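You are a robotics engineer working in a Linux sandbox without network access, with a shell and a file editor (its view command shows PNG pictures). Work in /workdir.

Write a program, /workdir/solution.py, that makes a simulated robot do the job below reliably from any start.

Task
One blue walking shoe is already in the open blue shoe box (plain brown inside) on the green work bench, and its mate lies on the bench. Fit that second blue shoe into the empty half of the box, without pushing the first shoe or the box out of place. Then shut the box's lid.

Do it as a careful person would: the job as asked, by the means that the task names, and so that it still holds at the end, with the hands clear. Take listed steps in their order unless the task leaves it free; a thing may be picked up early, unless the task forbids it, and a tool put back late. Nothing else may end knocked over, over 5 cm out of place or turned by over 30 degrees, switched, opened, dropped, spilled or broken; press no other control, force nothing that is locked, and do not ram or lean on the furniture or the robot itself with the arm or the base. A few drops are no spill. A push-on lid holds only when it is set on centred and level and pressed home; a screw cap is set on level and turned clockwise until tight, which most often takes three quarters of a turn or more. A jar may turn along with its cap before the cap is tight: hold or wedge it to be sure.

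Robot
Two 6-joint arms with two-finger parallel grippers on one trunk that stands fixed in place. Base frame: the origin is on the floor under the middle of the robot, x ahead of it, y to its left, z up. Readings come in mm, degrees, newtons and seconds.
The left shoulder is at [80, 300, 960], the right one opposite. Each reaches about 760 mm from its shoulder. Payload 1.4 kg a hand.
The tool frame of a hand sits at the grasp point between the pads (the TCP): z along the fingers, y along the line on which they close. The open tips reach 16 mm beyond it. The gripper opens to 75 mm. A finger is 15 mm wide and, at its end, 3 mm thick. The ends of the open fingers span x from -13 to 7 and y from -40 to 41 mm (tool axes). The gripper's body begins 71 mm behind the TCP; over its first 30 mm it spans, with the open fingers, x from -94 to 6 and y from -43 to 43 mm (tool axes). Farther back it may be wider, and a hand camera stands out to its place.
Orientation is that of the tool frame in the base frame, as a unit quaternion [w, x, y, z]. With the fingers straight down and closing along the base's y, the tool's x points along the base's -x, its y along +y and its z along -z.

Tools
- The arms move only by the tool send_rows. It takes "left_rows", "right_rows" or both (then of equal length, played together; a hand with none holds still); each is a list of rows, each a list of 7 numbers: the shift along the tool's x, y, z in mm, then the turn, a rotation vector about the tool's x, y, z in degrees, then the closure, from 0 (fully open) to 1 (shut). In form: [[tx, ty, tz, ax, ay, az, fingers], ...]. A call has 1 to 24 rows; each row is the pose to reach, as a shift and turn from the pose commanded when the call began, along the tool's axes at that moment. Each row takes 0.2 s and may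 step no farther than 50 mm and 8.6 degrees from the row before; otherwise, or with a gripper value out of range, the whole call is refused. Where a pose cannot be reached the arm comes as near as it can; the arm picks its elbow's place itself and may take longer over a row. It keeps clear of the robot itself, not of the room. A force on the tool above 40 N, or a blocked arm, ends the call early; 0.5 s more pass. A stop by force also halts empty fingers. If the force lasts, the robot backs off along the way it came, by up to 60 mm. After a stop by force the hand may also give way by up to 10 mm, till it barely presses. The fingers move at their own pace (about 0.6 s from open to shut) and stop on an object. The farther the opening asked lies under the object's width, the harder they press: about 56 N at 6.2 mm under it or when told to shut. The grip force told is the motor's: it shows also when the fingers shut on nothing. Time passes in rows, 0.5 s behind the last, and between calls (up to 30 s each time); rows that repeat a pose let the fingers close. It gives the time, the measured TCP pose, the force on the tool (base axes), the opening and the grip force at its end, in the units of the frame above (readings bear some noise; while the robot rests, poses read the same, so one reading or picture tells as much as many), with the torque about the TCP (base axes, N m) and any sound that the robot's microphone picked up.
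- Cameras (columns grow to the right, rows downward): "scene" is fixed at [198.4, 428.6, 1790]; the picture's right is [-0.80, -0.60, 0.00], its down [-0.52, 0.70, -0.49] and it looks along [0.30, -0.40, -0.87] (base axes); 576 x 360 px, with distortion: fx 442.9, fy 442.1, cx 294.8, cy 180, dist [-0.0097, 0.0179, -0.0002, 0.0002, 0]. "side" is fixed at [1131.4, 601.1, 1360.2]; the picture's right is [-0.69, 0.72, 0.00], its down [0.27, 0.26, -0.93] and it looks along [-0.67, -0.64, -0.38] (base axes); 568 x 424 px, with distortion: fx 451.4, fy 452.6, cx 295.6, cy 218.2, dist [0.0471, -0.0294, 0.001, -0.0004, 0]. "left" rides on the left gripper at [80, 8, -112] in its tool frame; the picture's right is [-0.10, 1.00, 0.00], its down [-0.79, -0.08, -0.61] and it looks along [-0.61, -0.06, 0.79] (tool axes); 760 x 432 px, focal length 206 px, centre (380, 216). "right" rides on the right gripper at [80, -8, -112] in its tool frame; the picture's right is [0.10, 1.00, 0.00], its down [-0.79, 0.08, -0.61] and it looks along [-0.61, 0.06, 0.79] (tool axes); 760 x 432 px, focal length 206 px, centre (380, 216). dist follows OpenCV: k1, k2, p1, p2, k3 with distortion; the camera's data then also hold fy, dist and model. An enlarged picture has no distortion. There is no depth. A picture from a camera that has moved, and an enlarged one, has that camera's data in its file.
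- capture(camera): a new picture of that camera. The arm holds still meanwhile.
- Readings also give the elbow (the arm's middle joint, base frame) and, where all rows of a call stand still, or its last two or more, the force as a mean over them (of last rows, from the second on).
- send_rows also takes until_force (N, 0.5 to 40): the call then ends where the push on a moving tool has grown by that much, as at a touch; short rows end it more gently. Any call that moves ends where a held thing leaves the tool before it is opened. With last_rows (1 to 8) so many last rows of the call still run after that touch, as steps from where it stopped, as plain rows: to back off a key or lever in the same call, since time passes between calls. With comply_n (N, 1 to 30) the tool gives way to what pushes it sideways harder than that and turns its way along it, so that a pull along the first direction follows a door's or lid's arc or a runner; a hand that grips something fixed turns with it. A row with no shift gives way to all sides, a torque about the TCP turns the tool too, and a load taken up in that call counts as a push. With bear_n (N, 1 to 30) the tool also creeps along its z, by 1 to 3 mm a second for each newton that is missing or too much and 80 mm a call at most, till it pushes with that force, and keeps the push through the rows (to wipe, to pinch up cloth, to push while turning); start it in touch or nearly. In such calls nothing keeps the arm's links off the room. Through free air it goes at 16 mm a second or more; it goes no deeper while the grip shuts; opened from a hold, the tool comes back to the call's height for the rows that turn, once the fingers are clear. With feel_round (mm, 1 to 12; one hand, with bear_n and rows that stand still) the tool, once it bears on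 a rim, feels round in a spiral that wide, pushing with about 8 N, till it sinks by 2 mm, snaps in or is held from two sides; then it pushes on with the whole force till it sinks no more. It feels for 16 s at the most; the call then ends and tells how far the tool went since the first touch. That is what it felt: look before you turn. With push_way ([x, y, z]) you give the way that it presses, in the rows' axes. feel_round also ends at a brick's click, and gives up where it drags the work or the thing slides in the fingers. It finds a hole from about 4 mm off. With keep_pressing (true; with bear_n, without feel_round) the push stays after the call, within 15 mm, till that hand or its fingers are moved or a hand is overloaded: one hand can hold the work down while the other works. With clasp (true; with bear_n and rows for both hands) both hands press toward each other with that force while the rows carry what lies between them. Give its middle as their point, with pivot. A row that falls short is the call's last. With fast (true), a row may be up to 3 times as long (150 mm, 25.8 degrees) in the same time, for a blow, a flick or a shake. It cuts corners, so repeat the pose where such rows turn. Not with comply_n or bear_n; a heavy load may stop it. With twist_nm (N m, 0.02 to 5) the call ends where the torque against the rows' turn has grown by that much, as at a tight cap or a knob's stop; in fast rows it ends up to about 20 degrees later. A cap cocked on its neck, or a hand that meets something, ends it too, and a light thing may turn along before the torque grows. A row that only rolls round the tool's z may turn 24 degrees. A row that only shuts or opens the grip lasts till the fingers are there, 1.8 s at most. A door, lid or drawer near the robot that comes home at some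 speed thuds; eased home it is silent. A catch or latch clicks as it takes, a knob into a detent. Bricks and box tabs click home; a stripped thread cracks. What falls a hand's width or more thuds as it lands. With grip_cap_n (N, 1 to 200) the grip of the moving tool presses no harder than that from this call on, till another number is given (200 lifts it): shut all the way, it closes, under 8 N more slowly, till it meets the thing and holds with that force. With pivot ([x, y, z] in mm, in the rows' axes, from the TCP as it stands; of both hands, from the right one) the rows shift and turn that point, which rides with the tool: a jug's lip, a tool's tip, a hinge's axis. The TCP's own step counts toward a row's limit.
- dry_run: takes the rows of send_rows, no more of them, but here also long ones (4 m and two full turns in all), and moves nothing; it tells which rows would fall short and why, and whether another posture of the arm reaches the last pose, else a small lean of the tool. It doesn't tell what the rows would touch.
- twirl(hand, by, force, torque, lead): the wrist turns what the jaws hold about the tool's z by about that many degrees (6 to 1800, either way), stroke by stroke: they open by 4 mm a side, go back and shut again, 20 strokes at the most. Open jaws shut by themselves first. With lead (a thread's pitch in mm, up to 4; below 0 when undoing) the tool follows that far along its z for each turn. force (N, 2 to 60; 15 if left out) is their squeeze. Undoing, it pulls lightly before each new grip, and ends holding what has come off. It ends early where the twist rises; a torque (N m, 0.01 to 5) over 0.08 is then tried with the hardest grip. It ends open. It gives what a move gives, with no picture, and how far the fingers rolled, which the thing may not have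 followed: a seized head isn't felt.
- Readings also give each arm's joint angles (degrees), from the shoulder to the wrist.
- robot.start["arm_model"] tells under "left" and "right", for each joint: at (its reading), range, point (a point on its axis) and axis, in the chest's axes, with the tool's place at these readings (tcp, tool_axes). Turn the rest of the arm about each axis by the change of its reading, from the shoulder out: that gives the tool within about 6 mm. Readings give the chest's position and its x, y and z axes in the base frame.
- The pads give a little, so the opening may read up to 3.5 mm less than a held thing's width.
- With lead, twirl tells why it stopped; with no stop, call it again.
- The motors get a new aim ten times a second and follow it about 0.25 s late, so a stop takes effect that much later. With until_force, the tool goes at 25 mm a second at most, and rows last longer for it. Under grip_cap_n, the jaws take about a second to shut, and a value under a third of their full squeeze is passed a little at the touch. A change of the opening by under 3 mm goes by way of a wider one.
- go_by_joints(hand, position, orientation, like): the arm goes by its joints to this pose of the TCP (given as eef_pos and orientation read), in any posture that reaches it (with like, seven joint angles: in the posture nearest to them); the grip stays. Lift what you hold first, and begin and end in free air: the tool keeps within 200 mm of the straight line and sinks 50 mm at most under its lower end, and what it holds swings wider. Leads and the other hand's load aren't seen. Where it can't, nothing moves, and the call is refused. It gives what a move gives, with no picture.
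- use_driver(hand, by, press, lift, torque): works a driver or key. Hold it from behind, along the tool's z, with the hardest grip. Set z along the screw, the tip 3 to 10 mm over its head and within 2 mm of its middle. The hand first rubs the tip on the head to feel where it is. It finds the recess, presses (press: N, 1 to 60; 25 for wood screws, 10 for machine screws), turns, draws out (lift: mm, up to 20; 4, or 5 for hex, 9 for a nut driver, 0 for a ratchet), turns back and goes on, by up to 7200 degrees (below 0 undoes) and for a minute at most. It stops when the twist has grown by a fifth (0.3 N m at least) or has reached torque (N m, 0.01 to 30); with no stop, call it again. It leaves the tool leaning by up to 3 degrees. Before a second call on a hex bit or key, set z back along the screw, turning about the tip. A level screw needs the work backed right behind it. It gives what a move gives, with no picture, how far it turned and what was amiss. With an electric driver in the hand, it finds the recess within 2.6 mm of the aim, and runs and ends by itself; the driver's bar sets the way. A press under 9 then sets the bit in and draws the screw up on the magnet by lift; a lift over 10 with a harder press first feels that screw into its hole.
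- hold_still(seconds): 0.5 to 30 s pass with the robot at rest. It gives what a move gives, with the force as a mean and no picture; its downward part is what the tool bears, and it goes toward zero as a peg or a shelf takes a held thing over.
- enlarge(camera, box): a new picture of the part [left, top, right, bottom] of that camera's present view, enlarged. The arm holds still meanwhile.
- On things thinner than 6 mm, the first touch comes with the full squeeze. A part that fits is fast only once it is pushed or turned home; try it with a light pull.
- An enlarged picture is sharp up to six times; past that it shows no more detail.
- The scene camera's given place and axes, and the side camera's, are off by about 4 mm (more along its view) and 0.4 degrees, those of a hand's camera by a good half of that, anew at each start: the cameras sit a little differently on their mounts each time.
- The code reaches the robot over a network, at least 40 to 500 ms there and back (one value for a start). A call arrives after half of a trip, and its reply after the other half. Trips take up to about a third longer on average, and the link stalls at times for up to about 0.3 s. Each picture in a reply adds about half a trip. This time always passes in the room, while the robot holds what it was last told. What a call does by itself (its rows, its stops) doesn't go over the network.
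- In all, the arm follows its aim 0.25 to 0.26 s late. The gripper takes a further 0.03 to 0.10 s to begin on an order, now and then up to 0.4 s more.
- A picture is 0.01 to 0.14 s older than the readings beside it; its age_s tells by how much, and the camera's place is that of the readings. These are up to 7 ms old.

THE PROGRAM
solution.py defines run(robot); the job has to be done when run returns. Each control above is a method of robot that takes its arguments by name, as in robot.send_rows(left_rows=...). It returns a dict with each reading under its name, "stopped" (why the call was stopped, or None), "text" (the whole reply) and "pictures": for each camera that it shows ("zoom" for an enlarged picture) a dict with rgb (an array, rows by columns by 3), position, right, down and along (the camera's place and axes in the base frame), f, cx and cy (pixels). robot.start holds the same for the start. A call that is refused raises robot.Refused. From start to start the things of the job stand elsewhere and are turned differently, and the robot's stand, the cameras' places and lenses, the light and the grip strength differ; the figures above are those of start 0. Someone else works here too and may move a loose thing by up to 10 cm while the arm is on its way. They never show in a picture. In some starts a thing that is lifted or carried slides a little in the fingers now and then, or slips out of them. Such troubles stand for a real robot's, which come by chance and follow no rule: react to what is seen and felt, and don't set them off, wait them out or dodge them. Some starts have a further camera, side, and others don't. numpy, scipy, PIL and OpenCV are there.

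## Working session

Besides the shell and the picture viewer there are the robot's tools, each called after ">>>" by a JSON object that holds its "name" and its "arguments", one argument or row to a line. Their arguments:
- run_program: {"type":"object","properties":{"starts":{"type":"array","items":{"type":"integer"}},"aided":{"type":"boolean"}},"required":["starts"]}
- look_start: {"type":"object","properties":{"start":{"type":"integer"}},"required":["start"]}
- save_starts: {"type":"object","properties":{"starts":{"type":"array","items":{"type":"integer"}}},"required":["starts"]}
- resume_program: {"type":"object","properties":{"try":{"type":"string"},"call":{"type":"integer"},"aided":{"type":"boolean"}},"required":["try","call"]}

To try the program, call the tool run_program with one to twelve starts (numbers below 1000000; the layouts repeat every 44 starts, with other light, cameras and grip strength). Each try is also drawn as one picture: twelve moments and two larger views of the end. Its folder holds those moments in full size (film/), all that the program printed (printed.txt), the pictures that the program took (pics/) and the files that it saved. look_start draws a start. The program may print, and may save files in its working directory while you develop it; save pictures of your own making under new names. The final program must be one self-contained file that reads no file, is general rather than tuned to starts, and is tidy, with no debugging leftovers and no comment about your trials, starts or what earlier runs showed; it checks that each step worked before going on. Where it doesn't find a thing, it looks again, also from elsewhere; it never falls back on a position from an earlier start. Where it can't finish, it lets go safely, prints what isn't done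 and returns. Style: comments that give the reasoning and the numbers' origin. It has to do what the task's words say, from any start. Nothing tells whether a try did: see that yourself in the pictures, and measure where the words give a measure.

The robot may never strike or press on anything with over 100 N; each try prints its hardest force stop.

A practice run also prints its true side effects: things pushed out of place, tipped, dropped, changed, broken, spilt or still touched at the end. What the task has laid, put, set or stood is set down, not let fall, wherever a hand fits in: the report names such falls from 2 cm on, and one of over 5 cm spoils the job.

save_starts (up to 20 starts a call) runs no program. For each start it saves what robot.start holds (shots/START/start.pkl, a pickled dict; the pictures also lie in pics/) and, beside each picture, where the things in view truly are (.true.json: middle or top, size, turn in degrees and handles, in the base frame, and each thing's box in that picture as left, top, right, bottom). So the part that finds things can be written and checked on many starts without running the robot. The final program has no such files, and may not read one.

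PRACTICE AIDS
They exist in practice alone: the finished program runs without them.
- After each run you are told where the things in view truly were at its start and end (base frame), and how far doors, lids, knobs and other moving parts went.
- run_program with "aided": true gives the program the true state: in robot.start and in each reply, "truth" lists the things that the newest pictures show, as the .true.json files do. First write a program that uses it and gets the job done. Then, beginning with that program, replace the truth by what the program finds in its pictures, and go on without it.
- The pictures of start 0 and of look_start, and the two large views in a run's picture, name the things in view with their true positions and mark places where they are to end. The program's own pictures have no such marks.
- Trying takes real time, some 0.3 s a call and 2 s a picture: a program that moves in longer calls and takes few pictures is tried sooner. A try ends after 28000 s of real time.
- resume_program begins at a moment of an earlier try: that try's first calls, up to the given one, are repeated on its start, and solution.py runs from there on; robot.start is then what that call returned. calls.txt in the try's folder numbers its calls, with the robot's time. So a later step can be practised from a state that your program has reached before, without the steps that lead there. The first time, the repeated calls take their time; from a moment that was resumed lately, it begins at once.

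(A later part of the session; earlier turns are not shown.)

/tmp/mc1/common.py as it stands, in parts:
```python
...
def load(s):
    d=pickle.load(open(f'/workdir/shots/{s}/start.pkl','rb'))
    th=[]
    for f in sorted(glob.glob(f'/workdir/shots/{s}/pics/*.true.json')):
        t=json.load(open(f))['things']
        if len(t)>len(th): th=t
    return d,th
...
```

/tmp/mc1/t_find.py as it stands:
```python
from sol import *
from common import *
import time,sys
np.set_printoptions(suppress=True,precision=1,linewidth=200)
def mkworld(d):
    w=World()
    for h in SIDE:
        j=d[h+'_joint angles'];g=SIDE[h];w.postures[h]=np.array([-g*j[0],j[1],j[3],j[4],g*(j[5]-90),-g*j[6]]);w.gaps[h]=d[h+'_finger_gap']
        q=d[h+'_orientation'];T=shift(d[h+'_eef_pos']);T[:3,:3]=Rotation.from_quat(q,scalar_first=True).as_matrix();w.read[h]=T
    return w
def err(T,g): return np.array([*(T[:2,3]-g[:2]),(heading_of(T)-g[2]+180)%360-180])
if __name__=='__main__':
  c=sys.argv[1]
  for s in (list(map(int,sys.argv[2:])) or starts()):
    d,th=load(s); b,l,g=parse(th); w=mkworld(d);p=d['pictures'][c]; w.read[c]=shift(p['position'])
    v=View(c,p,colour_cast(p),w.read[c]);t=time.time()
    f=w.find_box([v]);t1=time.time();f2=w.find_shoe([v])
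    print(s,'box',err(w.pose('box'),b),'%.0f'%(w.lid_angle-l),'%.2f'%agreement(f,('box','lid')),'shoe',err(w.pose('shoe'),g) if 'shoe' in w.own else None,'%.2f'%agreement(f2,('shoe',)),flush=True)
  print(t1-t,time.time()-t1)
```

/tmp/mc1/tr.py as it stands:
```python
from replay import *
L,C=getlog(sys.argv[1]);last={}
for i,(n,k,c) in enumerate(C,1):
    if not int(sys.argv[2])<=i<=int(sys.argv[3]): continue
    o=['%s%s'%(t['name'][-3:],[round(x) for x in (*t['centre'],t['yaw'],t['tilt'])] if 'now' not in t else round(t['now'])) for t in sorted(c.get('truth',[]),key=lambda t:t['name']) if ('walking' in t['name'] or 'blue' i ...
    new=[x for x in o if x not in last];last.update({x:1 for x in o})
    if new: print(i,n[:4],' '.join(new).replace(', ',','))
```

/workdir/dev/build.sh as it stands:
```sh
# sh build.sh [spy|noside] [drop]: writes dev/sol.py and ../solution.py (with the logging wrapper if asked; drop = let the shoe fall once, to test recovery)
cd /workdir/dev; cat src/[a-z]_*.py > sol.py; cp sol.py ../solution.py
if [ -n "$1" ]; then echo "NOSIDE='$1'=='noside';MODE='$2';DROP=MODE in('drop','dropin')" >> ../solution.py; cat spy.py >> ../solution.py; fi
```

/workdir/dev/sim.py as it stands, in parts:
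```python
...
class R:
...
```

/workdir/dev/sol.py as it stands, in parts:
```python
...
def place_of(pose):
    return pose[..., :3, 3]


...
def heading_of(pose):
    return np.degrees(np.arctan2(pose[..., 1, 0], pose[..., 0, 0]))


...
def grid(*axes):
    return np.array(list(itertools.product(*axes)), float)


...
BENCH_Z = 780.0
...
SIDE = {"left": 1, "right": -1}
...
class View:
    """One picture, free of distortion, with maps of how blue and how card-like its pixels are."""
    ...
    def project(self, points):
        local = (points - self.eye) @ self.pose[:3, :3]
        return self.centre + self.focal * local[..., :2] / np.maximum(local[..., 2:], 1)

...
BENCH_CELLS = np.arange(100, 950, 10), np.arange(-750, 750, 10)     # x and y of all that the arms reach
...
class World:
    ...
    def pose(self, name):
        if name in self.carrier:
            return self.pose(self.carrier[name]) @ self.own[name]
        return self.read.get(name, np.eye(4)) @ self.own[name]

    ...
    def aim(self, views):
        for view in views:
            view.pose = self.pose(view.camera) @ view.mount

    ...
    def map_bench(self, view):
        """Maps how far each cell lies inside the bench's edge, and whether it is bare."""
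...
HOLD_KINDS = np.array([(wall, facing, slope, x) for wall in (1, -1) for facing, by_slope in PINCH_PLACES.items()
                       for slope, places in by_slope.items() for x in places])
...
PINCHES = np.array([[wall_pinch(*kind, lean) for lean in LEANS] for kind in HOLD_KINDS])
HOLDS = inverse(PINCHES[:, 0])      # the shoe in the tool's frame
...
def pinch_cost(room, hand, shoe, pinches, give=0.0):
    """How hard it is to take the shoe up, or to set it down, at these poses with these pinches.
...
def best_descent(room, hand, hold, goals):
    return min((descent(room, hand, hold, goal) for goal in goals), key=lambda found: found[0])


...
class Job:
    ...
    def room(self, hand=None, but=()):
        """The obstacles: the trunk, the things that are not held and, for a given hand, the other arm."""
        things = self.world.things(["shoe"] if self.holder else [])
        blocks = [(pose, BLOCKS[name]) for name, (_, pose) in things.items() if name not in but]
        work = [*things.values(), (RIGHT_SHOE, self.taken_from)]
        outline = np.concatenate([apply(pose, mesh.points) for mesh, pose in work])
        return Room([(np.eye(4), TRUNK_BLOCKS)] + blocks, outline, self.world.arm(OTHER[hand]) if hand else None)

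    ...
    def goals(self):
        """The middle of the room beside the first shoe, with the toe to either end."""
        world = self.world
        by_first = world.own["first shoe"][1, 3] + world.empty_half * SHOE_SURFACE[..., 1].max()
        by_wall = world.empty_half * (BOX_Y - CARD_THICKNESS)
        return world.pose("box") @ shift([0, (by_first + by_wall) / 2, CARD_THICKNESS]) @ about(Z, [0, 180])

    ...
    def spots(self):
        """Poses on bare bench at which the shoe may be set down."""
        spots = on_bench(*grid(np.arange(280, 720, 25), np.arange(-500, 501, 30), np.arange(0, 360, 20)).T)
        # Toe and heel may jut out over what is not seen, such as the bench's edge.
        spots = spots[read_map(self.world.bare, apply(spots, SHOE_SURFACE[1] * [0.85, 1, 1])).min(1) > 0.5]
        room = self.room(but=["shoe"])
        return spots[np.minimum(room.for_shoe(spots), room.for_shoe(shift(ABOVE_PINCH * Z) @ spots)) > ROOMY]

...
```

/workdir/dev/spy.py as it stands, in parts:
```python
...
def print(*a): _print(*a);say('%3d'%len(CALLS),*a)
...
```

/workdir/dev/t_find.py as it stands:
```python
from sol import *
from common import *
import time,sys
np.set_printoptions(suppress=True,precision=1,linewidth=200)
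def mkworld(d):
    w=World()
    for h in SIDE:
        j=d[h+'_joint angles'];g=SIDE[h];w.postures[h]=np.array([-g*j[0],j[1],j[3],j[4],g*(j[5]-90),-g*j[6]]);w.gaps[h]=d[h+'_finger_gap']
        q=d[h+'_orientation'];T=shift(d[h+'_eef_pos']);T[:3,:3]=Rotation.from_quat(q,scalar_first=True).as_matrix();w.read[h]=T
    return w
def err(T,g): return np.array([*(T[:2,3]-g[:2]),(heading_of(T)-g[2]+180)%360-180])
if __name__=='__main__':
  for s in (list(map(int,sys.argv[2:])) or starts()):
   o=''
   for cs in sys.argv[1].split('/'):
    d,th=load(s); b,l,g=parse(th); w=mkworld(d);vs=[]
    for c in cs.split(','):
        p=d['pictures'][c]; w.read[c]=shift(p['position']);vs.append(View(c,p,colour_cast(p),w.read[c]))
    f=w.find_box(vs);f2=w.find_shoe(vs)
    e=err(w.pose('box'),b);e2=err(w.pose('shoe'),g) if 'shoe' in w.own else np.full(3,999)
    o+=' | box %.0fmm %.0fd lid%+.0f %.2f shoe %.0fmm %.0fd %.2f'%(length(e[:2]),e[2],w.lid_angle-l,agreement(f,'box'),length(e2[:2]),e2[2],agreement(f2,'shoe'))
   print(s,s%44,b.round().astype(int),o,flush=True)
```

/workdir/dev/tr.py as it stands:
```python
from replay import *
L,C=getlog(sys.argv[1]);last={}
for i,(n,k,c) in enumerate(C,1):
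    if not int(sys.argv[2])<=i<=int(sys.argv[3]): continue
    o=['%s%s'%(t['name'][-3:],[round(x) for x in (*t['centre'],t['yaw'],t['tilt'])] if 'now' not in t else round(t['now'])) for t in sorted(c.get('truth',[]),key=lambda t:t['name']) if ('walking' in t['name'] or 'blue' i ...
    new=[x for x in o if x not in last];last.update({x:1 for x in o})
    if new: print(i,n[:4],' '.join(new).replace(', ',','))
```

>>> {"name": "run_program", "arguments": {
  "starts": [76,78,80,82,83,85,87,88],
  "aided": true
}}

```text
start 76: the program ran to its end; ended at 208 s after 119 calls; force stops 0; side effects: none; picture: runs/023_start76/film.png
truly, at the start (base frame, mm): walking shoe middle [535.0, -300.0, 819.0], turned 180.0 degrees; blue shoe box top [648.0, -62.0, 783.0], turned 36.0 degrees; blue shoe box lid middle [522.0, 109.0, 948.0], turned to 150.0 degrees (shut 0.0, open 150.0); middle bench drawer middle [556.0, 170.0, 662.0], slid to 0.0 (shut 0.0, open 330.0); sole brush middle [655.0, -530.0, 797.0], turned -70.0 degrees; olive duster middle [756.0, 284.0, 793.0], its own corners [[818.0, 346.0, 781.0], [699.0, 325.0, 782.0], [699.0, 255.0, 782.0], [820.0, 249.0, 782.0]], 36% lying open; walking shoe middle [619.0, -18.0, 823.0], turned 36.0 degrees; school shoe middle [771.0, 425.0, 815.0], turned 4.0 degrees; right bench drawer middle [556.0, -337.0, 662.0], slid to 0.0 (shut 0.0, open 330.0); blue shoe box middle [648.0, -62.0, 833.0], turned 36.0 degrees
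truly, at the end (base frame, mm): walking shoe middle [670.0, -109.0, 823.0], turned 36.0 degrees; blue shoe box lid middle [652.0, -67.0, 887.0], turned to -0.0 degrees (shut 0.0, open 150.0)
truly, parts that move: blue shoe box lid turns from 0 (shut) to 150 (open) degrees: 150 at the start, -0 to 150 on the way, -0 at the end; middle bench drawer slides from 0 (shut) to 330 (open) mm: 0 at the start, 0 to 0 on the way, 0 at the end; right bench drawer slides from 0 (shut) to 330 (open) mm: 0 at the start, 0 to 0 on the way, 0 at the end; right small cupboard door turns from 0 (shut) to 112 (open) degrees: 0 at the start, 0 to 0 on the way, 0 at the end; left small cupboard door turns from 0 (shut) to 112 (open) degrees: 0 at the start, 0 to 0 on the way, 0 at the end; left bench drawer slides from 0 (shut) to 330 (open) mm: 0 at the start, 0 to 0 on the way, 0 at the end
Done: both shoes are in the box, and its lid is shut.

start 78: the program ran to its end; ended at 161 s after 80 calls; force stops 0; side effects: none; picture: runs/023_start78/film.png
truly, at the start (base frame, mm): walking shoe middle [501.0, -485.0, 819.0], turned -27.0 degrees; blue shoe box top [575.0, -139.0, 783.0], turned -33.0 degrees; blue shoe box lid middle [690.0, 38.0, 950.0], turned to 149.0 degrees (shut 0.0, open 150.0); middle bench drawer middle [506.0, 120.0, 662.0], slid to 0.0 (shut 0.0, open 330.0); olive duster middle [706.0, 234.0, 793.0], its own corners [[768.0, 296.0, 781.0], [649.0, 275.0, 782.0], [649.0, 205.0, 782.0], [770.0, 199.0, 782.0]], 36% lying open; school shoe middle [721.0, 375.0, 815.0], turned 4.0 degrees; school shoe middle [719.0, 485.0, 815.0], turned 4.0 degrees; right bench drawer middle [506.0, -387.0, 662.0], slid to 0.0 (shut 0.0, open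 330.0); left bench drawer middle [506.0, 627.0, 662.0], slid to 0.0 (shut 0.0, open 330.0); sole brush middle [650.0, -682.0, 797.0], turned -70.0 degrees; tie of the olive duster middle [805.0, 230.0, 782.0]
truly, at the end (base frame, mm): walking shoe middle [552.0, -179.0, 823.0], turned -33.0 degrees; blue shoe box top [575.0, -139.0, 783.0], turned -33.0 degrees; blue shoe box lid middle [571.0, -145.0, 887.0], turned to -0.0 degrees (shut 0.0, open 150.0)
truly, parts that move: blue shoe box lid turns from 0 (shut) to 150 (open) degrees: 149 at the start, -0 to 149 on the way, -0 at the end; middle bench drawer slides from 0 (shut) to 330 (open) mm: 0 at the start, 0 to 0 on the way, 0 at the end; right bench drawer slides from 0 (shut) to 330 (open) mm: 0 at the start, 0 to 0 on the way, 0 at the end; left bench drawer slides from 0 (shut) to 330 (open) mm: 0 at the start, 0 to 0 on the way, 0 at the end; left small cupboard door turns from 0 (shut) to 112 (open) degrees: -0 at the start, -0 to -0 on the way, -0 at the end; right small cupboard door turns from 0 (shut) to 112 (open) degrees: 0 at the start, 0 to 0 on the way, 0 at the end
Done: both shoes are in the box, and its lid is shut.

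start 80: the program ran to its end; ended at 265 s after 151 calls; force stops 0; side effects: none; picture: runs/023_start80/film.png
truly, at the start (base frame, mm): walking shoe middle [435.0, -261.0, 819.0], turned -148.0 degrees; blue shoe box top [597.0, 24.0, 783.0], turned -172.0 degrees; blue shoe box lid middle [627.0, -186.0, 948.0], turned to 150.0 degrees (shut 0.0, open 150.0); middle bench drawer middle [506.0, 170.0, 662.0], slid to 0.0 (shut 0.0, open 330.0); right bench drawer middle [506.0, -337.0, 662.0], slid to 0.0 (shut 0.0, open 330.0); olive duster middle [706.0, 284.0, 793.0], its own corners [[768.0, 346.0, 781.0], [649.0, 325.0, 782.0], [649.0, 255.0, 782.0], [770.0, 249.0, 782.0]], 36% lying open; blue shoe box middle [597.0, 24.0, 833.0], turned -172.0 degrees; school shoe middle [721.0, 425.0, 815.0], turned 4.0 degrees; sole brush middle [650.0, -431.0, 797.0], turned -70.0 degrees; walking shoe middle [602.0, -29.0, 823.0], turned -172.0 degrees; school shoe middle [719.0, 535.0, 815.0], turned 4.0 degrees; tie of the olive duster middle [805.0, 280.0, 782.0]
truly, at the end (base frame, mm): walking shoe middle [584.0, 73.0, 823.0], turned 9.0 degrees; blue shoe box lid middle [596.0, 31.0, 887.0], turned to -0.0 degrees (shut 0.0, open 150.0)
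truly, parts that move: blue shoe box lid turns from 0 (shut) to 150 (open) degrees: 150 at the start, -0 to 150 on the way, -0 at the end; middle bench drawer slides from 0 (shut) to 330 (open) mm: 0 at the start, 0 to 0 on the way, 0 at the end; right bench drawer slides from 0 (shut) to 330 (open) mm: 0 at the start, 0 to 0 on the way, 0 at the end; right small cupboard door turns from 0 (shut) to 112 (open) degrees: 0 at the start, 0 to 0 on the way, 0 at the end; left small cupboard door turns from 0 (shut) to 112 (open) degrees: 0 at the start, 0 to 0 on the way, 0 at the end
Looking again: the shoe is no longer where it was.
Done: both shoes are in the box, and its lid is shut.

start 82: the program ran to its end; ended at 335 s after 163 calls; force stops 0; side effects: none; picture: runs/023_start82/film.png
truly, at the start (base frame, mm): walking shoe middle [460.0, -217.0, 819.0], turned 163.0 degrees; blue shoe box lid middle [532.0, -144.0, 948.0], turned to 150.0 degrees (shut 0.0, open 150.0); right bench drawer middle [506.0, -337.0, 662.0], slid to 0.0 (shut 0.0, open 330.0); blue shoe box middle [530.0, 68.0, 833.0], turned -179.0 degrees; middle bench drawer middle [506.0, 170.0, 662.0], slid to 0.0 (shut 0.0, open 330.0); walking shoe middle [528.0, 15.0, 823.0], turned -179.0 degrees; olive duster middle [706.0, 284.0, 793.0], its own corners [[768.0, 346.0, 781.0], [649.0, 325.0, 782.0], [649.0, 255.0, 782.0], [770.0, 249.0, 782.0]], 36% lying open; school shoe middle [721.0, 425.0, 815.0], turned 4.0 degrees; school shoe middle [719.0, 535.0, 815.0], turned 4.0 degrees; tie of the olive duster middle [805.0, 280.0, 782.0]
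truly, at the end (base frame, mm): walking shoe middle [517.0, 123.0, 823.0], turned -1.0 degrees; blue shoe box top [530.0, 68.0, 783.0], turned -179.0 degrees; blue shoe box lid middle [530.0, 75.0, 887.0], turned to -0.0 degrees (shut 0.0, open 150.0)
truly, parts that move: blue shoe box lid turns from 0 (shut) to 150 (open) degrees: 150 at the start, -0 to 150 on the way, -0 at the end; right bench drawer slides from 0 (shut) to 330 (open) mm: 0 at the start, 0 to 0 on the way, 0 at the end; middle bench drawer slides from 0 (shut) to 330 (open) mm: 0 at the start, 0 to 0 on the way, 0 at the end; right small cupboard door turns from 0 (shut) to 112 (open) degrees: 0 at the start, 0 to 0 on the way, 0 at the end; left small cupboard door turns from 0 (shut) to 112 (open) degrees: 0 at the start, 0 to 0 on the way, 0 at the end
Done: both shoes are in the box, and its lid is shut.

start 83: the program ran to its end; ended at 296 s after 168 calls; force stops 0; side effects: none; picture: runs/023_start83/film.png
truly, at the start (base frame, mm): walking shoe middle [492.0, -215.0, 819.0], turned -175.0 degrees; blue shoe box top [585.0, 58.0, 783.0], turned -172.0 degrees; blue shoe box lid middle [613.0, -152.0, 948.0], turned to 150.0 degrees (shut 0.0, open 150.0); right bench drawer middle [456.0, -337.0, 662.0], slid to 0.0 (shut 0.0, open 330.0); sole brush middle [600.0, -393.0, 797.0], turned -70.0 degrees; middle bench drawer middle [456.0, 170.0, 662.0], slid to 0.0 (shut 0.0, open 330.0); olive duster middle [656.0, 284.0, 793.0], its own corners [[718.0, 346.0, 781.0], [599.0, 325.0, 782.0], [599.0, 255.0, 782.0], [720.0, 249.0, 782.0]], 36% lying open; blue shoe box middle [585.0, 58.0, 833.0], turned -172.0 degrees; school shoe middle [671.0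, 425.0, 815.0], turned 4.0 degrees; walking shoe middle [588.0, 5.0, 823.0], turned -173.0 degrees; tie of the olive duster middle [755.0, 280.0, 782.0]; school shoe middle [669.0, 535.0, 815.0], turned 4.0 degrees; right small cupboard door middle [824.0, -269.0, 1002.0], turned to 0.0 degrees (shut 0.0, open 112.0); dark shoe brush middle [830.0, 280.0, 799.0], turned -84.0 degrees
truly, at the end (base frame, mm): walking shoe middle [580.0, 99.0, 823.0], turned 6.0 degrees; blue shoe box top [585.0, 58.0, 783.0], turned -172.0 degrees; blue shoe box lid middle [584.0, 65.0, 887.0], turned to -0.0 degrees (shut 0.0, open 150.0)
truly, parts that move: blue shoe box lid turns from 0 (shut) to 150 (open) degrees: 150 at the start, -0 to 150 on the way, -0 at the end; right bench drawer slides from 0 (shut) to 330 (open) mm: 0 at the start, 0 to 0 on the way, 0 at the end; middle bench drawer slides from 0 (shut) to 330 (open) mm: 0 at the start, 0 to 0 on the way, 0 at the end; right small cupboard door turns from 0 (shut) to 112 (open) degrees: 0 at the start, 0 to 0 on the way, 0 at the end; left small cupboard door turns from 0 (shut) to 112 (open) degrees: 0 at the start, 0 to 0 on the way, 0 at the end
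Looking again: the shoe is no longer where it was.
Done: both shoes are in the box, and its lid is shut.

start 85: the program ran to its end; ended at 261 s after 134 calls; force stops 0; side effects: none; picture: runs/023_start85/film.png
truly, at the start (base frame, mm): walking shoe middle [507.0, -320.0, 819.0], turned 151.0 degrees; blue shoe box top [567.0, 28.0, 783.0], turned 164.0 degrees; blue shoe box lid middle [510.0, -177.0, 948.0], turned to 150.0 degrees (shut 0.0, open 150.0); middle bench drawer middle [506.0, 170.0, 662.0], slid to 0.0 (shut 0.0, open 330.0); olive duster middle [706.0, 284.0, 793.0], its own corners [[768.0, 346.0, 781.0], [649.0, 325.0, 782.0], [649.0, 255.0, 782.0], [770.0, 249.0, 782.0]], 36% lying open; blue shoe box middle [567.0, 28.0, 833.0], turned 164.0 degrees; school shoe middle [721.0, 425.0, 815.0], turned 4.0 degrees; walking shoe middle [550.0, -22.0, 823.0], turned 164.0 degrees; sole brush middle [650.0, -487.0, 797.0], turned -70.0 degrees; right bench drawer middle [506.0, -337.0, 662.0], slid to 0.0 (shut 0.0, open 330.0); school shoe middle [719.0, 535.0, 815.0], turned 4.0 degrees
truly, at the end (base frame, mm): walking shoe middle [571.0, 82.0, 823.0], turned -13.0 degrees; blue shoe box top [567.0, 28.0, 783.0], turned 164.0 degrees; blue shoe box lid middle [569.0, 35.0, 887.0], turned to -0.0 degrees (shut 0.0, open 150.0)
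truly, parts that move: blue shoe box lid turns from 0 (shut) to 150 (open) degrees: 150 at the start, -0 to 150 on the way, -0 at the end; middle bench drawer slides from 0 (shut) to 330 (open) mm: 0 at the start, 0 to 0 on the way, 0 at the end; right bench drawer slides from 0 (shut) to 330 (open) mm: 0 at the start, 0 to 0 on the way, 0 at the end; right small cupboard door turns from 0 (shut) to 112 (open) degrees: 0 at the start, 0 to 0 on the way, 0 at the end; left small cupboard door turns from 0 (shut) to 112 (open) degrees: 0 at the start, 0 to 0 on the way, 0 at the end
Looking again: the shoe is no longer where it was.
Done: both shoes are in the box, and its lid is shut.

start 87: the program ran to its end; ended at 150 s after 88 calls; force stops 0; side effects: none; picture: runs/023_start87/film.png
truly, at the start (base frame, mm): walking shoe middle [391.0, -462.0, 819.0], turned 80.0 degrees; blue shoe box lid middle [508.0, -213.0, 948.0], turned to 150.0 degrees (shut 0.0, open 150.0); right bench drawer middle [506.0, -387.0, 662.0], slid to 0.0 (shut 0.0, open 330.0); sole brush middle [586.0, -580.0, 797.0], turned -70.0 degrees; middle bench drawer middle [506.0, 120.0, 662.0], slid to 0.0 (shut 0.0, open 330.0); olive duster middle [706.0, 234.0, 793.0], its own corners [[768.0, 296.0, 781.0], [649.0, 275.0, 782.0], [649.0, 205.0, 782.0], [770.0, 199.0, 782.0]], 36% lying open; blue shoe box middle [515.0, -1.0, 833.0], turned 178.0 degrees; school shoe middle [721.0, 375.0, 815.0], turned 4.0 degrees; walking shoe middle [510.0, -54.0, 823.0], turned 178.0 degrees; school shoe middle [719.0, 485.0, 815.0], turned 4.0 degrees; left bench drawer middle [506.0, 627.0, 662.0], slid to 0.0 (shut 0.0, open 330.0); tie of the olive duster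 middle [805.0, 230.0, 782.0]
truly, at the end (base frame, mm): walking shoe middle [521.0, 47.0, 823.0], turned 178.0 degrees; blue shoe box lid middle [515.0, 6.0, 887.0], turned to -0.0 degrees (shut 0.0, open 150.0); sole brush middle [586.0, -580.0, 797.0], turned -70.0 degrees
truly, parts that move: blue shoe box lid turns from 0 (shut) to 150 (open) degrees: 150 at the start, -0 to 150 on the way, -0 at the end; right bench drawer slides from 0 (shut) to 330 (open) mm: 0 at the start, 0 to 0 on the way, 0 at the end; middle bench drawer slides from 0 (shut) to 330 (open) mm: 0 at the start, 0 to 0 on the way, 0 at the end; left bench drawer slides from 0 (shut) to 330 (open) mm: 0 at the start, 0 to 0 on the way, 0 at the end; right small cupboard door turns from 0 (shut) to 112 (open) degrees: 0 at the start, 0 to 0 on the way, 0 at the end; left small cupboard door turns from 0 (shut) to 112 (open) degrees: 0 at the start, 0 to 0 on the way, 0 at the end
Done: both shoes are in the box, and its lid is shut.

start 88: the program ran to its end; ended at 53 s after 28 calls; force stops 0; side effects: none; picture: runs/023_start88/film.png
truly, at the start (base frame, mm): walking shoe middle [576.0, -236.0, 819.0], turned -118.0 degrees; blue shoe box top [645.0, 181.0, 783.0], turned 142.0 degrees; blue shoe box lid middle [514.0, 14.0, 948.0], turned to 150.0 degrees (shut 0.0, open 150.0); walking shoe middle [610.0, 141.0, 823.0], turned 142.0 degrees; blue shoe box middle [645.0, 181.0, 833.0], turned 142.0 degrees; middle bench drawer middle [656.0, 320.0, 662.0], slid to 0.0 (shut 0.0, open 330.0); right bench drawer middle [656.0, -187.0, 662.0], slid to 0.0 (shut 0.0, open 330.0); sole brush middle [754.0, -380.0, 797.0], turned -70.0 degrees
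truly, at the end (base frame, mm): walking shoe middle [576.0, -236.0, 819.0], turned -118.0 degrees; blue shoe box top [645.0, 181.0, 783.0], turned 142.0 degrees; blue shoe box lid middle [514.0, 14.0, 948.0], turned to 150.0 degrees (shut 0.0, open 150.0)
truly, parts that move: blue shoe box lid turns from 0 (shut) to 150 (open) degrees: 150 at the start, 150 to 150 on the way, 150 at the end; middle bench drawer slides from 0 (shut) to 330 (open) mm: 0 at the start, 0 to 0 on the way, 0 at the end; right bench drawer slides from 0 (shut) to 330 (open) mm: 0 at the start, 0 to 0 on the way, 0 at the end
Looking again: no hand can bring the shoe into the box from where it lies.
Looking again: no hand can bring the shoe into the box from where it lies.
Looking again: no hand can bring the shoe into the box from where it lies.
Looking again: no hand can bring the shoe into the box from where it lies.
Not done: the second shoe is not in the box and the lid is not shut.  The reason: no hand can bring the shoe into the box from where it lies.
```

```bash
cd /workdir/dev; sh build.sh; cmp ../solution.py final_022.py; cd /workdir/runs; for d in 023_*; do echo "== $d $(grep -v " look \|thud\|Done" $d/dbg.txt | sed 's/(array.*//; s/None.*//; s/Looking again//' | cut -c1-60 | tr '\n' ';')"; (cd ../dev; python tr.py $d 1 900 | grep -o "^[0-9]* .... box[^ ]*" | tr '\n' ' '); echo; done
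```

```text
== 023_start76 route 3.0 right [1,180,25,-38,7.0] ;route 3.1 right [1,180,25,-38,7.0] ;route 0.8 right [1,0,35,-72,7.0] ;cpu 51 calls 119;
1 capt box[648,-62,833,36,0] 
== 023_start78 route 0.1 right [1,0,15,-72,7.0] ;cpu 43 calls 80;
15 send box[575,-139,833,-33,0] 
== 023_start80 route inf ;route 2.3 right [1,180,25,-38,7.0] ;route 2.2 right [1,180,35,-60,7.0] ;route 0.7 left [-1,0,35,-72,7.0] ; 78 : the shoe is no longer where it was.;route 1.6 left [-1,0,45,-66,7.0] ;cpu 76 calls 151;
1 capt box[597,24,833,-172,0] 
== 023_start82 route 6.8 right [-1,180,0,-38,35] ;route 2.5 right [-1,180,15,-58,7.0] ;route 2.6 right [-1,180,15,-58,7.0] ;route 0.6 right [-1,0,45,-66,7.0] ;cpu 138 calls 163;
1 capt box[530,68,833,-179,0] 
== 023_start83 route 6.3 right [1,180,15,-38,-25] ;route 2.2 right [1,180,25,-58,7.0] ;route 2.2 right [1,180,25,-58,7.0] ;route 0.4 left [1,180,43,-50,7.0] ; 90 : the shoe is no longer where it was.;route 0.6 right [-1,0,45,-66,7.0] ;cpu 87 calls 168;
1 capt box[585,58,833,-172,0] 
== 023_start85 route 3.5 right [1,180,25,-58,7.0] ;route 2.6 right [-1,180,15,-38,7.0] ; 25 : the shoe is no longer where it was.;route 3.1 right [1,180,0,-38,7.0] ;route 2.5 right [-1,180,0,-38,7.0] ;route 1.5 right [-1,0,45,-66,7.0] ;cpu 68 calls 134;
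1 capt box[567,28,833,164,0] 
== 023_start87 route 1.2 right [1,180,43,-50,7.0] ;cpu 50 calls 88;
1 capt box[515,-1,833,178,0] 
== 023_start88 route inf left [1,0,0,-78,7.0] ;route inf left [1,0,0,-78,7.0] ; 13 : no hand can bring the shoe into the box from where it ;route inf left [1,0,0,-78,7.0] ;route inf left [1,0,0,-78,7.0] ; 18 : no hand can bring the shoe into the box from where it ;route inf left [1,0,0,-78,7.0] ;route inf left [1,0,0,-78,7.0] ; 23 : no hand can bring the shoe into the box from where it ;route inf left [1,0,0,-78,7.0] ;route inf left [1,0,0,-78,7.0] ; 28 : no hand can bring the shoe into the box from where it ; 28 Not done: the second shoe is not in the box and the lid ;cpu 29 calls 28;
1 capt box[645,181,833,142,0] 
```

```bash
cd /workdir/dev; cat replay.py | head -30; cat > x7.py <<'EOF'
from sim import *
import pickle
np.set_printoptions(suppress=True,precision=1,linewidth=200)
L,C=pickle.load(open('../runs/023_start88/log.pkl','rb'))
d,th=load(0);r=R();r.start=d;J=Job(r);w=J.world;l=L[-1]
for k,v in l['state'].items(): setattr(w,k,v)
w.own=l['after']
raw=[v for x in L for v in x['views'] if v[1].get('dist') is not None][-1];p=dict(raw[1]);p['rgb']=cv2.imread(sorted(glob.glob('../runs/023_start88/pics/*scene.png'))[-1])[...,::-1]
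w.map_bench(View('scene',p,raw[2],raw[3]))
if __name__=='__main__':
  print(place_of(w.pose('box')),heading_of(w.pose('box')),place_of(w.pose('shoe')),heading_of(w.pose('shoe')),place_of(w.own['first shoe']))
  for a in(150,100):
    w.lid_angle=a;room=J.room(but=['shoe']);S=J.spots();print('lid',a,len(S),S[:,0,3].min())
    for h in SIDE:
        take=np.minimum(*(pinch_cost(room,h,w.pose('shoe'),PINCHES,g) for g in(0.,10.)))
        fin=np.array([best_descent(room,h,o,J.goals())[0] for o in HOLDS]);there=pinch_cost(room,h,S[:,None],PINCHES[:,0])
        for k in range(len(HOLDS)):
            if np.isfinite(take[k]).any() or np.isfinite(fin[k]): print(h,HOLD_KINDS[k],take[k],'fin %.1f'%fin[k],'spots',np.isfinite(there[:,k]).sum())
  im=np.ascontiguousarray(p['rgb'][...,::-1]);v=View('scene',p,raw[2],raw[3]);w.aim([v]);P=grid(*BENCH_CELLS,[BENCH_Z])[w.bare.ravel()>.5][::3];im=cv2.resize(im,None,fx=1.6,fy=1.6)
  for q in v.project(P)*1.6: cv2.circle(im,tuple(q.astype(int).tolist()),1,(0,0,255),-1)
  cv2.imwrite('/tmp/v.png',im)
EOF
export OMP_NUM_THREADS=1; python x7.py
```

```text
from sol import *
from common import sheet
import pickle,sys,copy,glob
np.set_printoptions(suppress=True,precision=1,linewidth=200)
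def getlog(r): return pickle.load(open(f'/workdir/runs/{r}/log.pkl','rb'))
def mkview(raw):
    c,p,cast,car=raw;p=dict(p);p['rgb']=cv2.imdecode(p['rgb'],1);v=View(c,p,cast,car);v.rgb=p['rgb'];return v
def setup(e,after=False):
    w=World();w.__dict__.update(copy.deepcopy(e['state']))
    if after: w.own=dict(e['after'])
    for d in (w.own,w.carrier):
        if 'first' in d: d['first shoe']=d.pop('first')
    return w,[mkview(r) for r in e['views']]
def draw(w,vs):
    ims={id(v):np.ascontiguousarray(v.rgb[...,::-1]) for v in vs}
    for v,n,pl,_,_ in w.edges(vs):
        for p in v.project(apply(w.pose(n),pl)): cv2.circle(ims[id(v)],tuple(np.rint(p).astype(int).tolist()),1,dict(box=(0,255,255),lid=(255,0,255),first=(0,255,0),shoe=(0,0,255))[n.split()[0]],-1)
    return list(ims.values())
if __name__=='__main__':
    L,C=getlog(sys.argv[1]);ims=[]
    for c in sys.argv[2:]:
        e=[e for e in L if e['call']==int(c)][-1];ims+=draw(*setup(e,True))
    sheet(ims,min(3,len(ims)),'/tmp/v.png',(576,345) if len(ims)>2 else None)
[649.9 186.8 780. ] 142.13545649900783 [ 581.8 -232.6  780. ] -117.20352901941341 [ 5.4 52.3  4. ]
lid 150 19 580.0
left [  1   0  15 -72] [inf inf inf inf] fin 2.6 spots 0
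left [  1   0  15 -58] [inf inf inf inf] fin 3.0 spots 0
left [  1   0  25 -72] [inf inf inf inf] fin 3.1 spots 0
left [  1   0  25 -52] [inf inf inf inf] fin 2.3 spots 0
left [  1   0  35 -72] [inf inf inf inf] fin 3.1 spots 0
left [  1   0  35 -52] [inf inf inf inf] fin 3.2 spots 0
left [  1 180  35 -43] [inf inf inf inf] fin 7.2 spots 0
left [  1 180  43 -62] [inf inf inf inf] fin 4.3 spots 0
left [  1 180  43 -50] [inf inf inf inf] fin 2.3 spots 0
left [  1 180  50 -63] [inf inf inf inf] fin 1.7 spots 0
left [ -1   0  15 -72] [inf inf inf inf] fin 2.2 spots 0
left [ -1   0  15 -58] [inf inf inf inf] fin 2.5 spots 0
left [ -1   0  25 -72] [inf inf inf inf] fin 1.1 spots 0
left [ -1   0  25 -52] [inf inf inf inf] fin 1.4 spots 0
left [ -1   0  35 -72] [inf inf inf inf] fin 0.9 spots 0
left [ -1   0  35 -52] [inf inf inf inf] fin 1.1 spots 0
left [ -1   0  45 -66] [inf inf inf inf] fin 0.8 spots 0
left [ -1   0  45 -48] [inf inf inf inf] fin 2.2 spots 0
left [ -1   0  52 -54] [inf inf inf inf] fin 1.9 spots 0
left [ -1 180  43 -62] [inf inf inf inf] fin 5.8 spots 0
left [ -1 180  43 -50] [inf inf inf inf] fin 4.9 spots 0
left [ -1 180  50 -63] [inf inf inf inf] fin 4.5 spots 0
right [  1 180  25 -38] [0.9 2.  1.9 inf] fin inf spots 0
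right [  1 180  35 -60] [1.7 inf inf inf] fin inf spots 0
right [  1 180  35 -43] [0.3 0.2 0.7 inf] fin inf spots 4
right [  1 180  43 -62] [0.7 0.6 1.3 inf] fin inf spots 4
right [  1 180  43 -50] [0.  0.  0.2 inf] fin inf spots 5
right [  1 180  50 -63] [0.8 0.4 0.2 inf] fin inf spots 5
right [ -1 180  25 -38] [1.7 inf inf 1. ] fin inf spots 0
right [ -1 180  35 -60] [inf inf inf  2.] fin inf spots 0
right [ -1 180  35 -43] [0.4 inf inf 0.1] fin inf spots 1
right [ -1 180  43 -62] [0.9 1.9 inf 0.5] fin inf spots 1
right [ -1 180  43 -50] [0.1 0.9 inf 0. ] fin inf spots 1
right [ -1 180  50 -63] [1.1 1.2 inf 0.6] fin inf spots 1
lid 100 20 580.0
left [  1   0  15 -72] [inf inf inf inf] fin 2.6 spots 0
left [  1   0  15 -58] [inf inf inf inf] fin 3.0 spots 0
left [  1   0  25 -72] [inf inf inf inf] fin 3.1 spots 0
left [  1   0  25 -52] [inf inf inf inf] fin 2.3 spots 0
left [  1   0  35 -72] [inf inf inf inf] fin 3.1 spots 0
left [  1   0  35 -52] [inf inf inf inf] fin 3.2 spots 0
left [  1 180  35 -43] [inf inf inf inf] fin 7.2 spots 0
left [  1 180  43 -62] [inf inf inf inf] fin 4.3 spots 0
left [  1 180  43 -50] [inf inf inf inf] fin 2.3 spots 0
left [  1 180  50 -63] [inf inf inf inf] fin 1.7 spots 0
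left [ -1   0  15 -72] [inf inf inf inf] fin 2.2 spots 0
left [ -1   0  15 -58] [inf inf inf inf] fin 2.5 spots 0
left [ -1   0  25 -72] [inf inf inf inf] fin 1.1 spots 0
left [ -1   0  25 -52] [inf inf inf inf] fin 1.4 spots 0
left [ -1   0  35 -72] [inf inf inf inf] fin 0.9 spots 0
left [ -1   0  35 -52] [inf inf inf inf] fin 1.1 spots 0
left [ -1   0  45 -66] [inf inf inf inf] fin 0.8 spots 0
left [ -1   0  45 -48] [inf inf inf inf] fin 2.2 spots 0
left [ -1   0  52 -54] [inf inf inf inf] fin 1.9 spots 0
left [ -1 180  43 -62] [inf inf inf inf] fin 5.8 spots 0
left [ -1 180  43 -50] [inf inf inf inf] fin 4.9 spots 0
left [ -1 180  50 -63] [inf inf inf inf] fin 4.5 spots 0
right [  1 180   0 -38] [inf inf 0.1 inf] fin inf spots 0
right [  1 180  15 -58] [inf 0.2 0.  inf] fin inf spots 0
right [  1 180  15 -38] [inf  0.  0. inf] fin inf spots 0
right [  1 180  25 -58] [inf  0.  0. inf] fin inf spots 0
right [  1 180  25 -38] [0.5 0.  0.  inf] fin inf spots 0
right [  1 180  35 -60] [0.2 0.  0.  inf] fin inf spots 1
right [  1 180  35 -43] [ 0.  0.  0. inf] fin inf spots 6
right [  1 180  43 -62] [ 0.  0.  0. inf] fin inf spots 7
right [  1 180  43 -50] [ 0.  0.  0. inf] fin inf spots 8
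right [  1 180  50 -63] [0.8 0.4 0.2 inf] fin inf spots 9
right [ -1 180   0 -38] [inf inf inf 0.1] fin inf spots 1
right [ -1 180  15 -58] [inf inf inf 0.1] fin inf spots 0
right [ -1 180  15 -38] [inf inf inf 0.1] fin inf spots 0
right [ -1 180  25 -58] [inf inf inf  0.] fin inf spots 0
right [ -1 180  25 -38] [0.5 inf inf 0. ] fin inf spots 0
right [ -1 180  35 -60] [0.1 inf inf 0. ] fin inf spots 0
right [ -1 180  35 -43] [ 0. inf inf  0.] fin inf spots 4
right [ -1 180  43 -62] [ 0.  1. inf  0.] fin inf spots 7
right [ -1 180  43 -50] [0.  0.9 inf 0. ] fin inf spots 8
right [ -1 180  50 -63] [1.1 1.2 inf 0.6] fin inf spots 9
```

View /tmp/v.png

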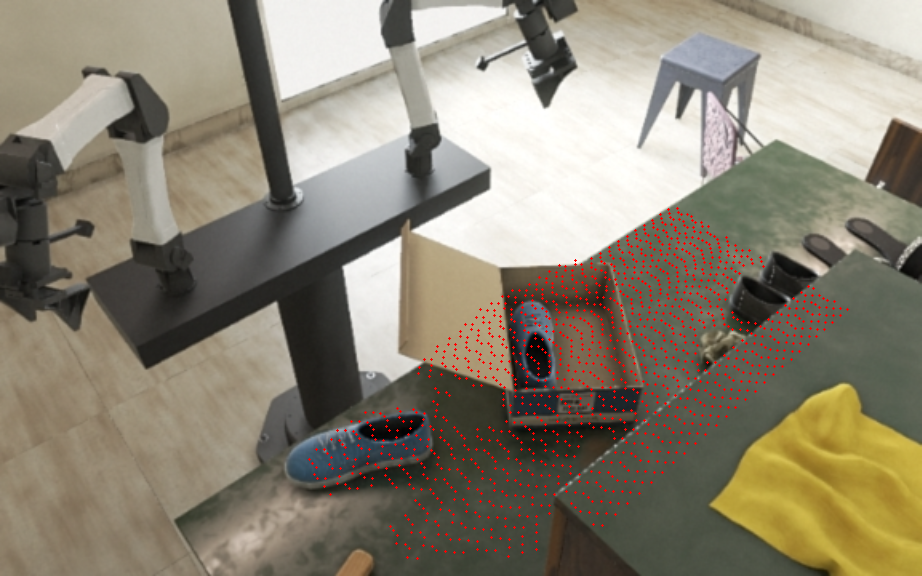

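```bash
cd /workdir/dev; ls; ls src; wc -l src/*; cat x7.py
```

```text
build.sh
calib.py
calls.py
colors.py
common.py
dbg.py
ed.py
feas.py
fillrings.py
final_022.py
fitshoe.py
geo.py
holds.py
leads.py
mc.py
replay.py
sheet.py
shoe.pkl
sim.py
sol.py
spy.py
src
t_find.py
t_lid.py
t_lid2.py
t_route.py
tr.py
vis0.py
x1.py
x2.py
x3.py
x4.py
x5.py
x6.py
x7.py
x_base.py
a_geometry.py
b_shapes.py
c_arm.py
d_vision.py
e_plan.py
f_robot.py
g_job.py
   95 src/a_geometry.py
  141 src/b_shapes.py
   99 src/c_arm.py
  462 src/d_vision.py
  363 src/e_plan.py
  128 src/f_robot.py
  434 src/g_job.py
 1722 total
from sim import *
import pickle
np.set_printoptions(suppress=True,precision=1,linewidth=200)
L,C=pickle.load(open('../runs/023_start88/log.pkl','rb'))
d,th=load(0);r=R();r.start=d;J=Job(r);w=J.world;l=L[-1]
for k,v in l['state'].items(): setattr(w,k,v)
w.own=l['after']
raw=[v for x in L for v in x['views'] if v[1].get('dist') is not None][-1];p=dict(raw[1]);p['rgb']=cv2.imread(sorted(glob.glob('../runs/023_start88/pics/*scene.png'))[-1])[...,::-1]
w.map_bench(View('scene',p,raw[2],raw[3]))
if __name__=='__main__':
  print(place_of(w.pose('box')),heading_of(w.pose('box')),place_of(w.pose('shoe')),heading_of(w.pose('shoe')),place_of(w.own['first shoe']))
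  for a in(150,100):
    w.lid_angle=a;room=J.room(but=['shoe']);S=J.spots();print('lid',a,len(S),S[:,0,3].min())
    for h in SIDE:
        take=np.minimum(*(pinch_cost(room,h,w.pose('shoe'),PINCHES,g) for g in(0.,10.)))
        fin=np.array([best_descent(room,h,o,J.goals())[0] for o in HOLDS]);there=pinch_cost(room,h,S[:,None],PINCHES[:,0])
        for k in range(len(HOLDS)):
            if np.isfinite(take[k]).any() or np.isfinite(fin[k]): print(h,HOLD_KINDS[k],take[k],'fin %.1f'%fin[k],'spots',np.isfinite(there[:,k]).sum())
  im=np.ascontiguousarray(p['rgb'][...,::-1]);v=View('scene',p,raw[2],raw[3]);w.aim([v]);P=grid(*BENCH_CELLS,[BENCH_Z])[w.bare.ravel()>.5][::3];im=cv2.resize(im,None,fx=1.6,fy=1.6)
  for q in v.project(P)*1.6: cv2.circle(im,tuple(q.astype(int).tolist()),1,(0,0,255),-1)
  cv2.imwrite('/tmp/v.png',im)
```

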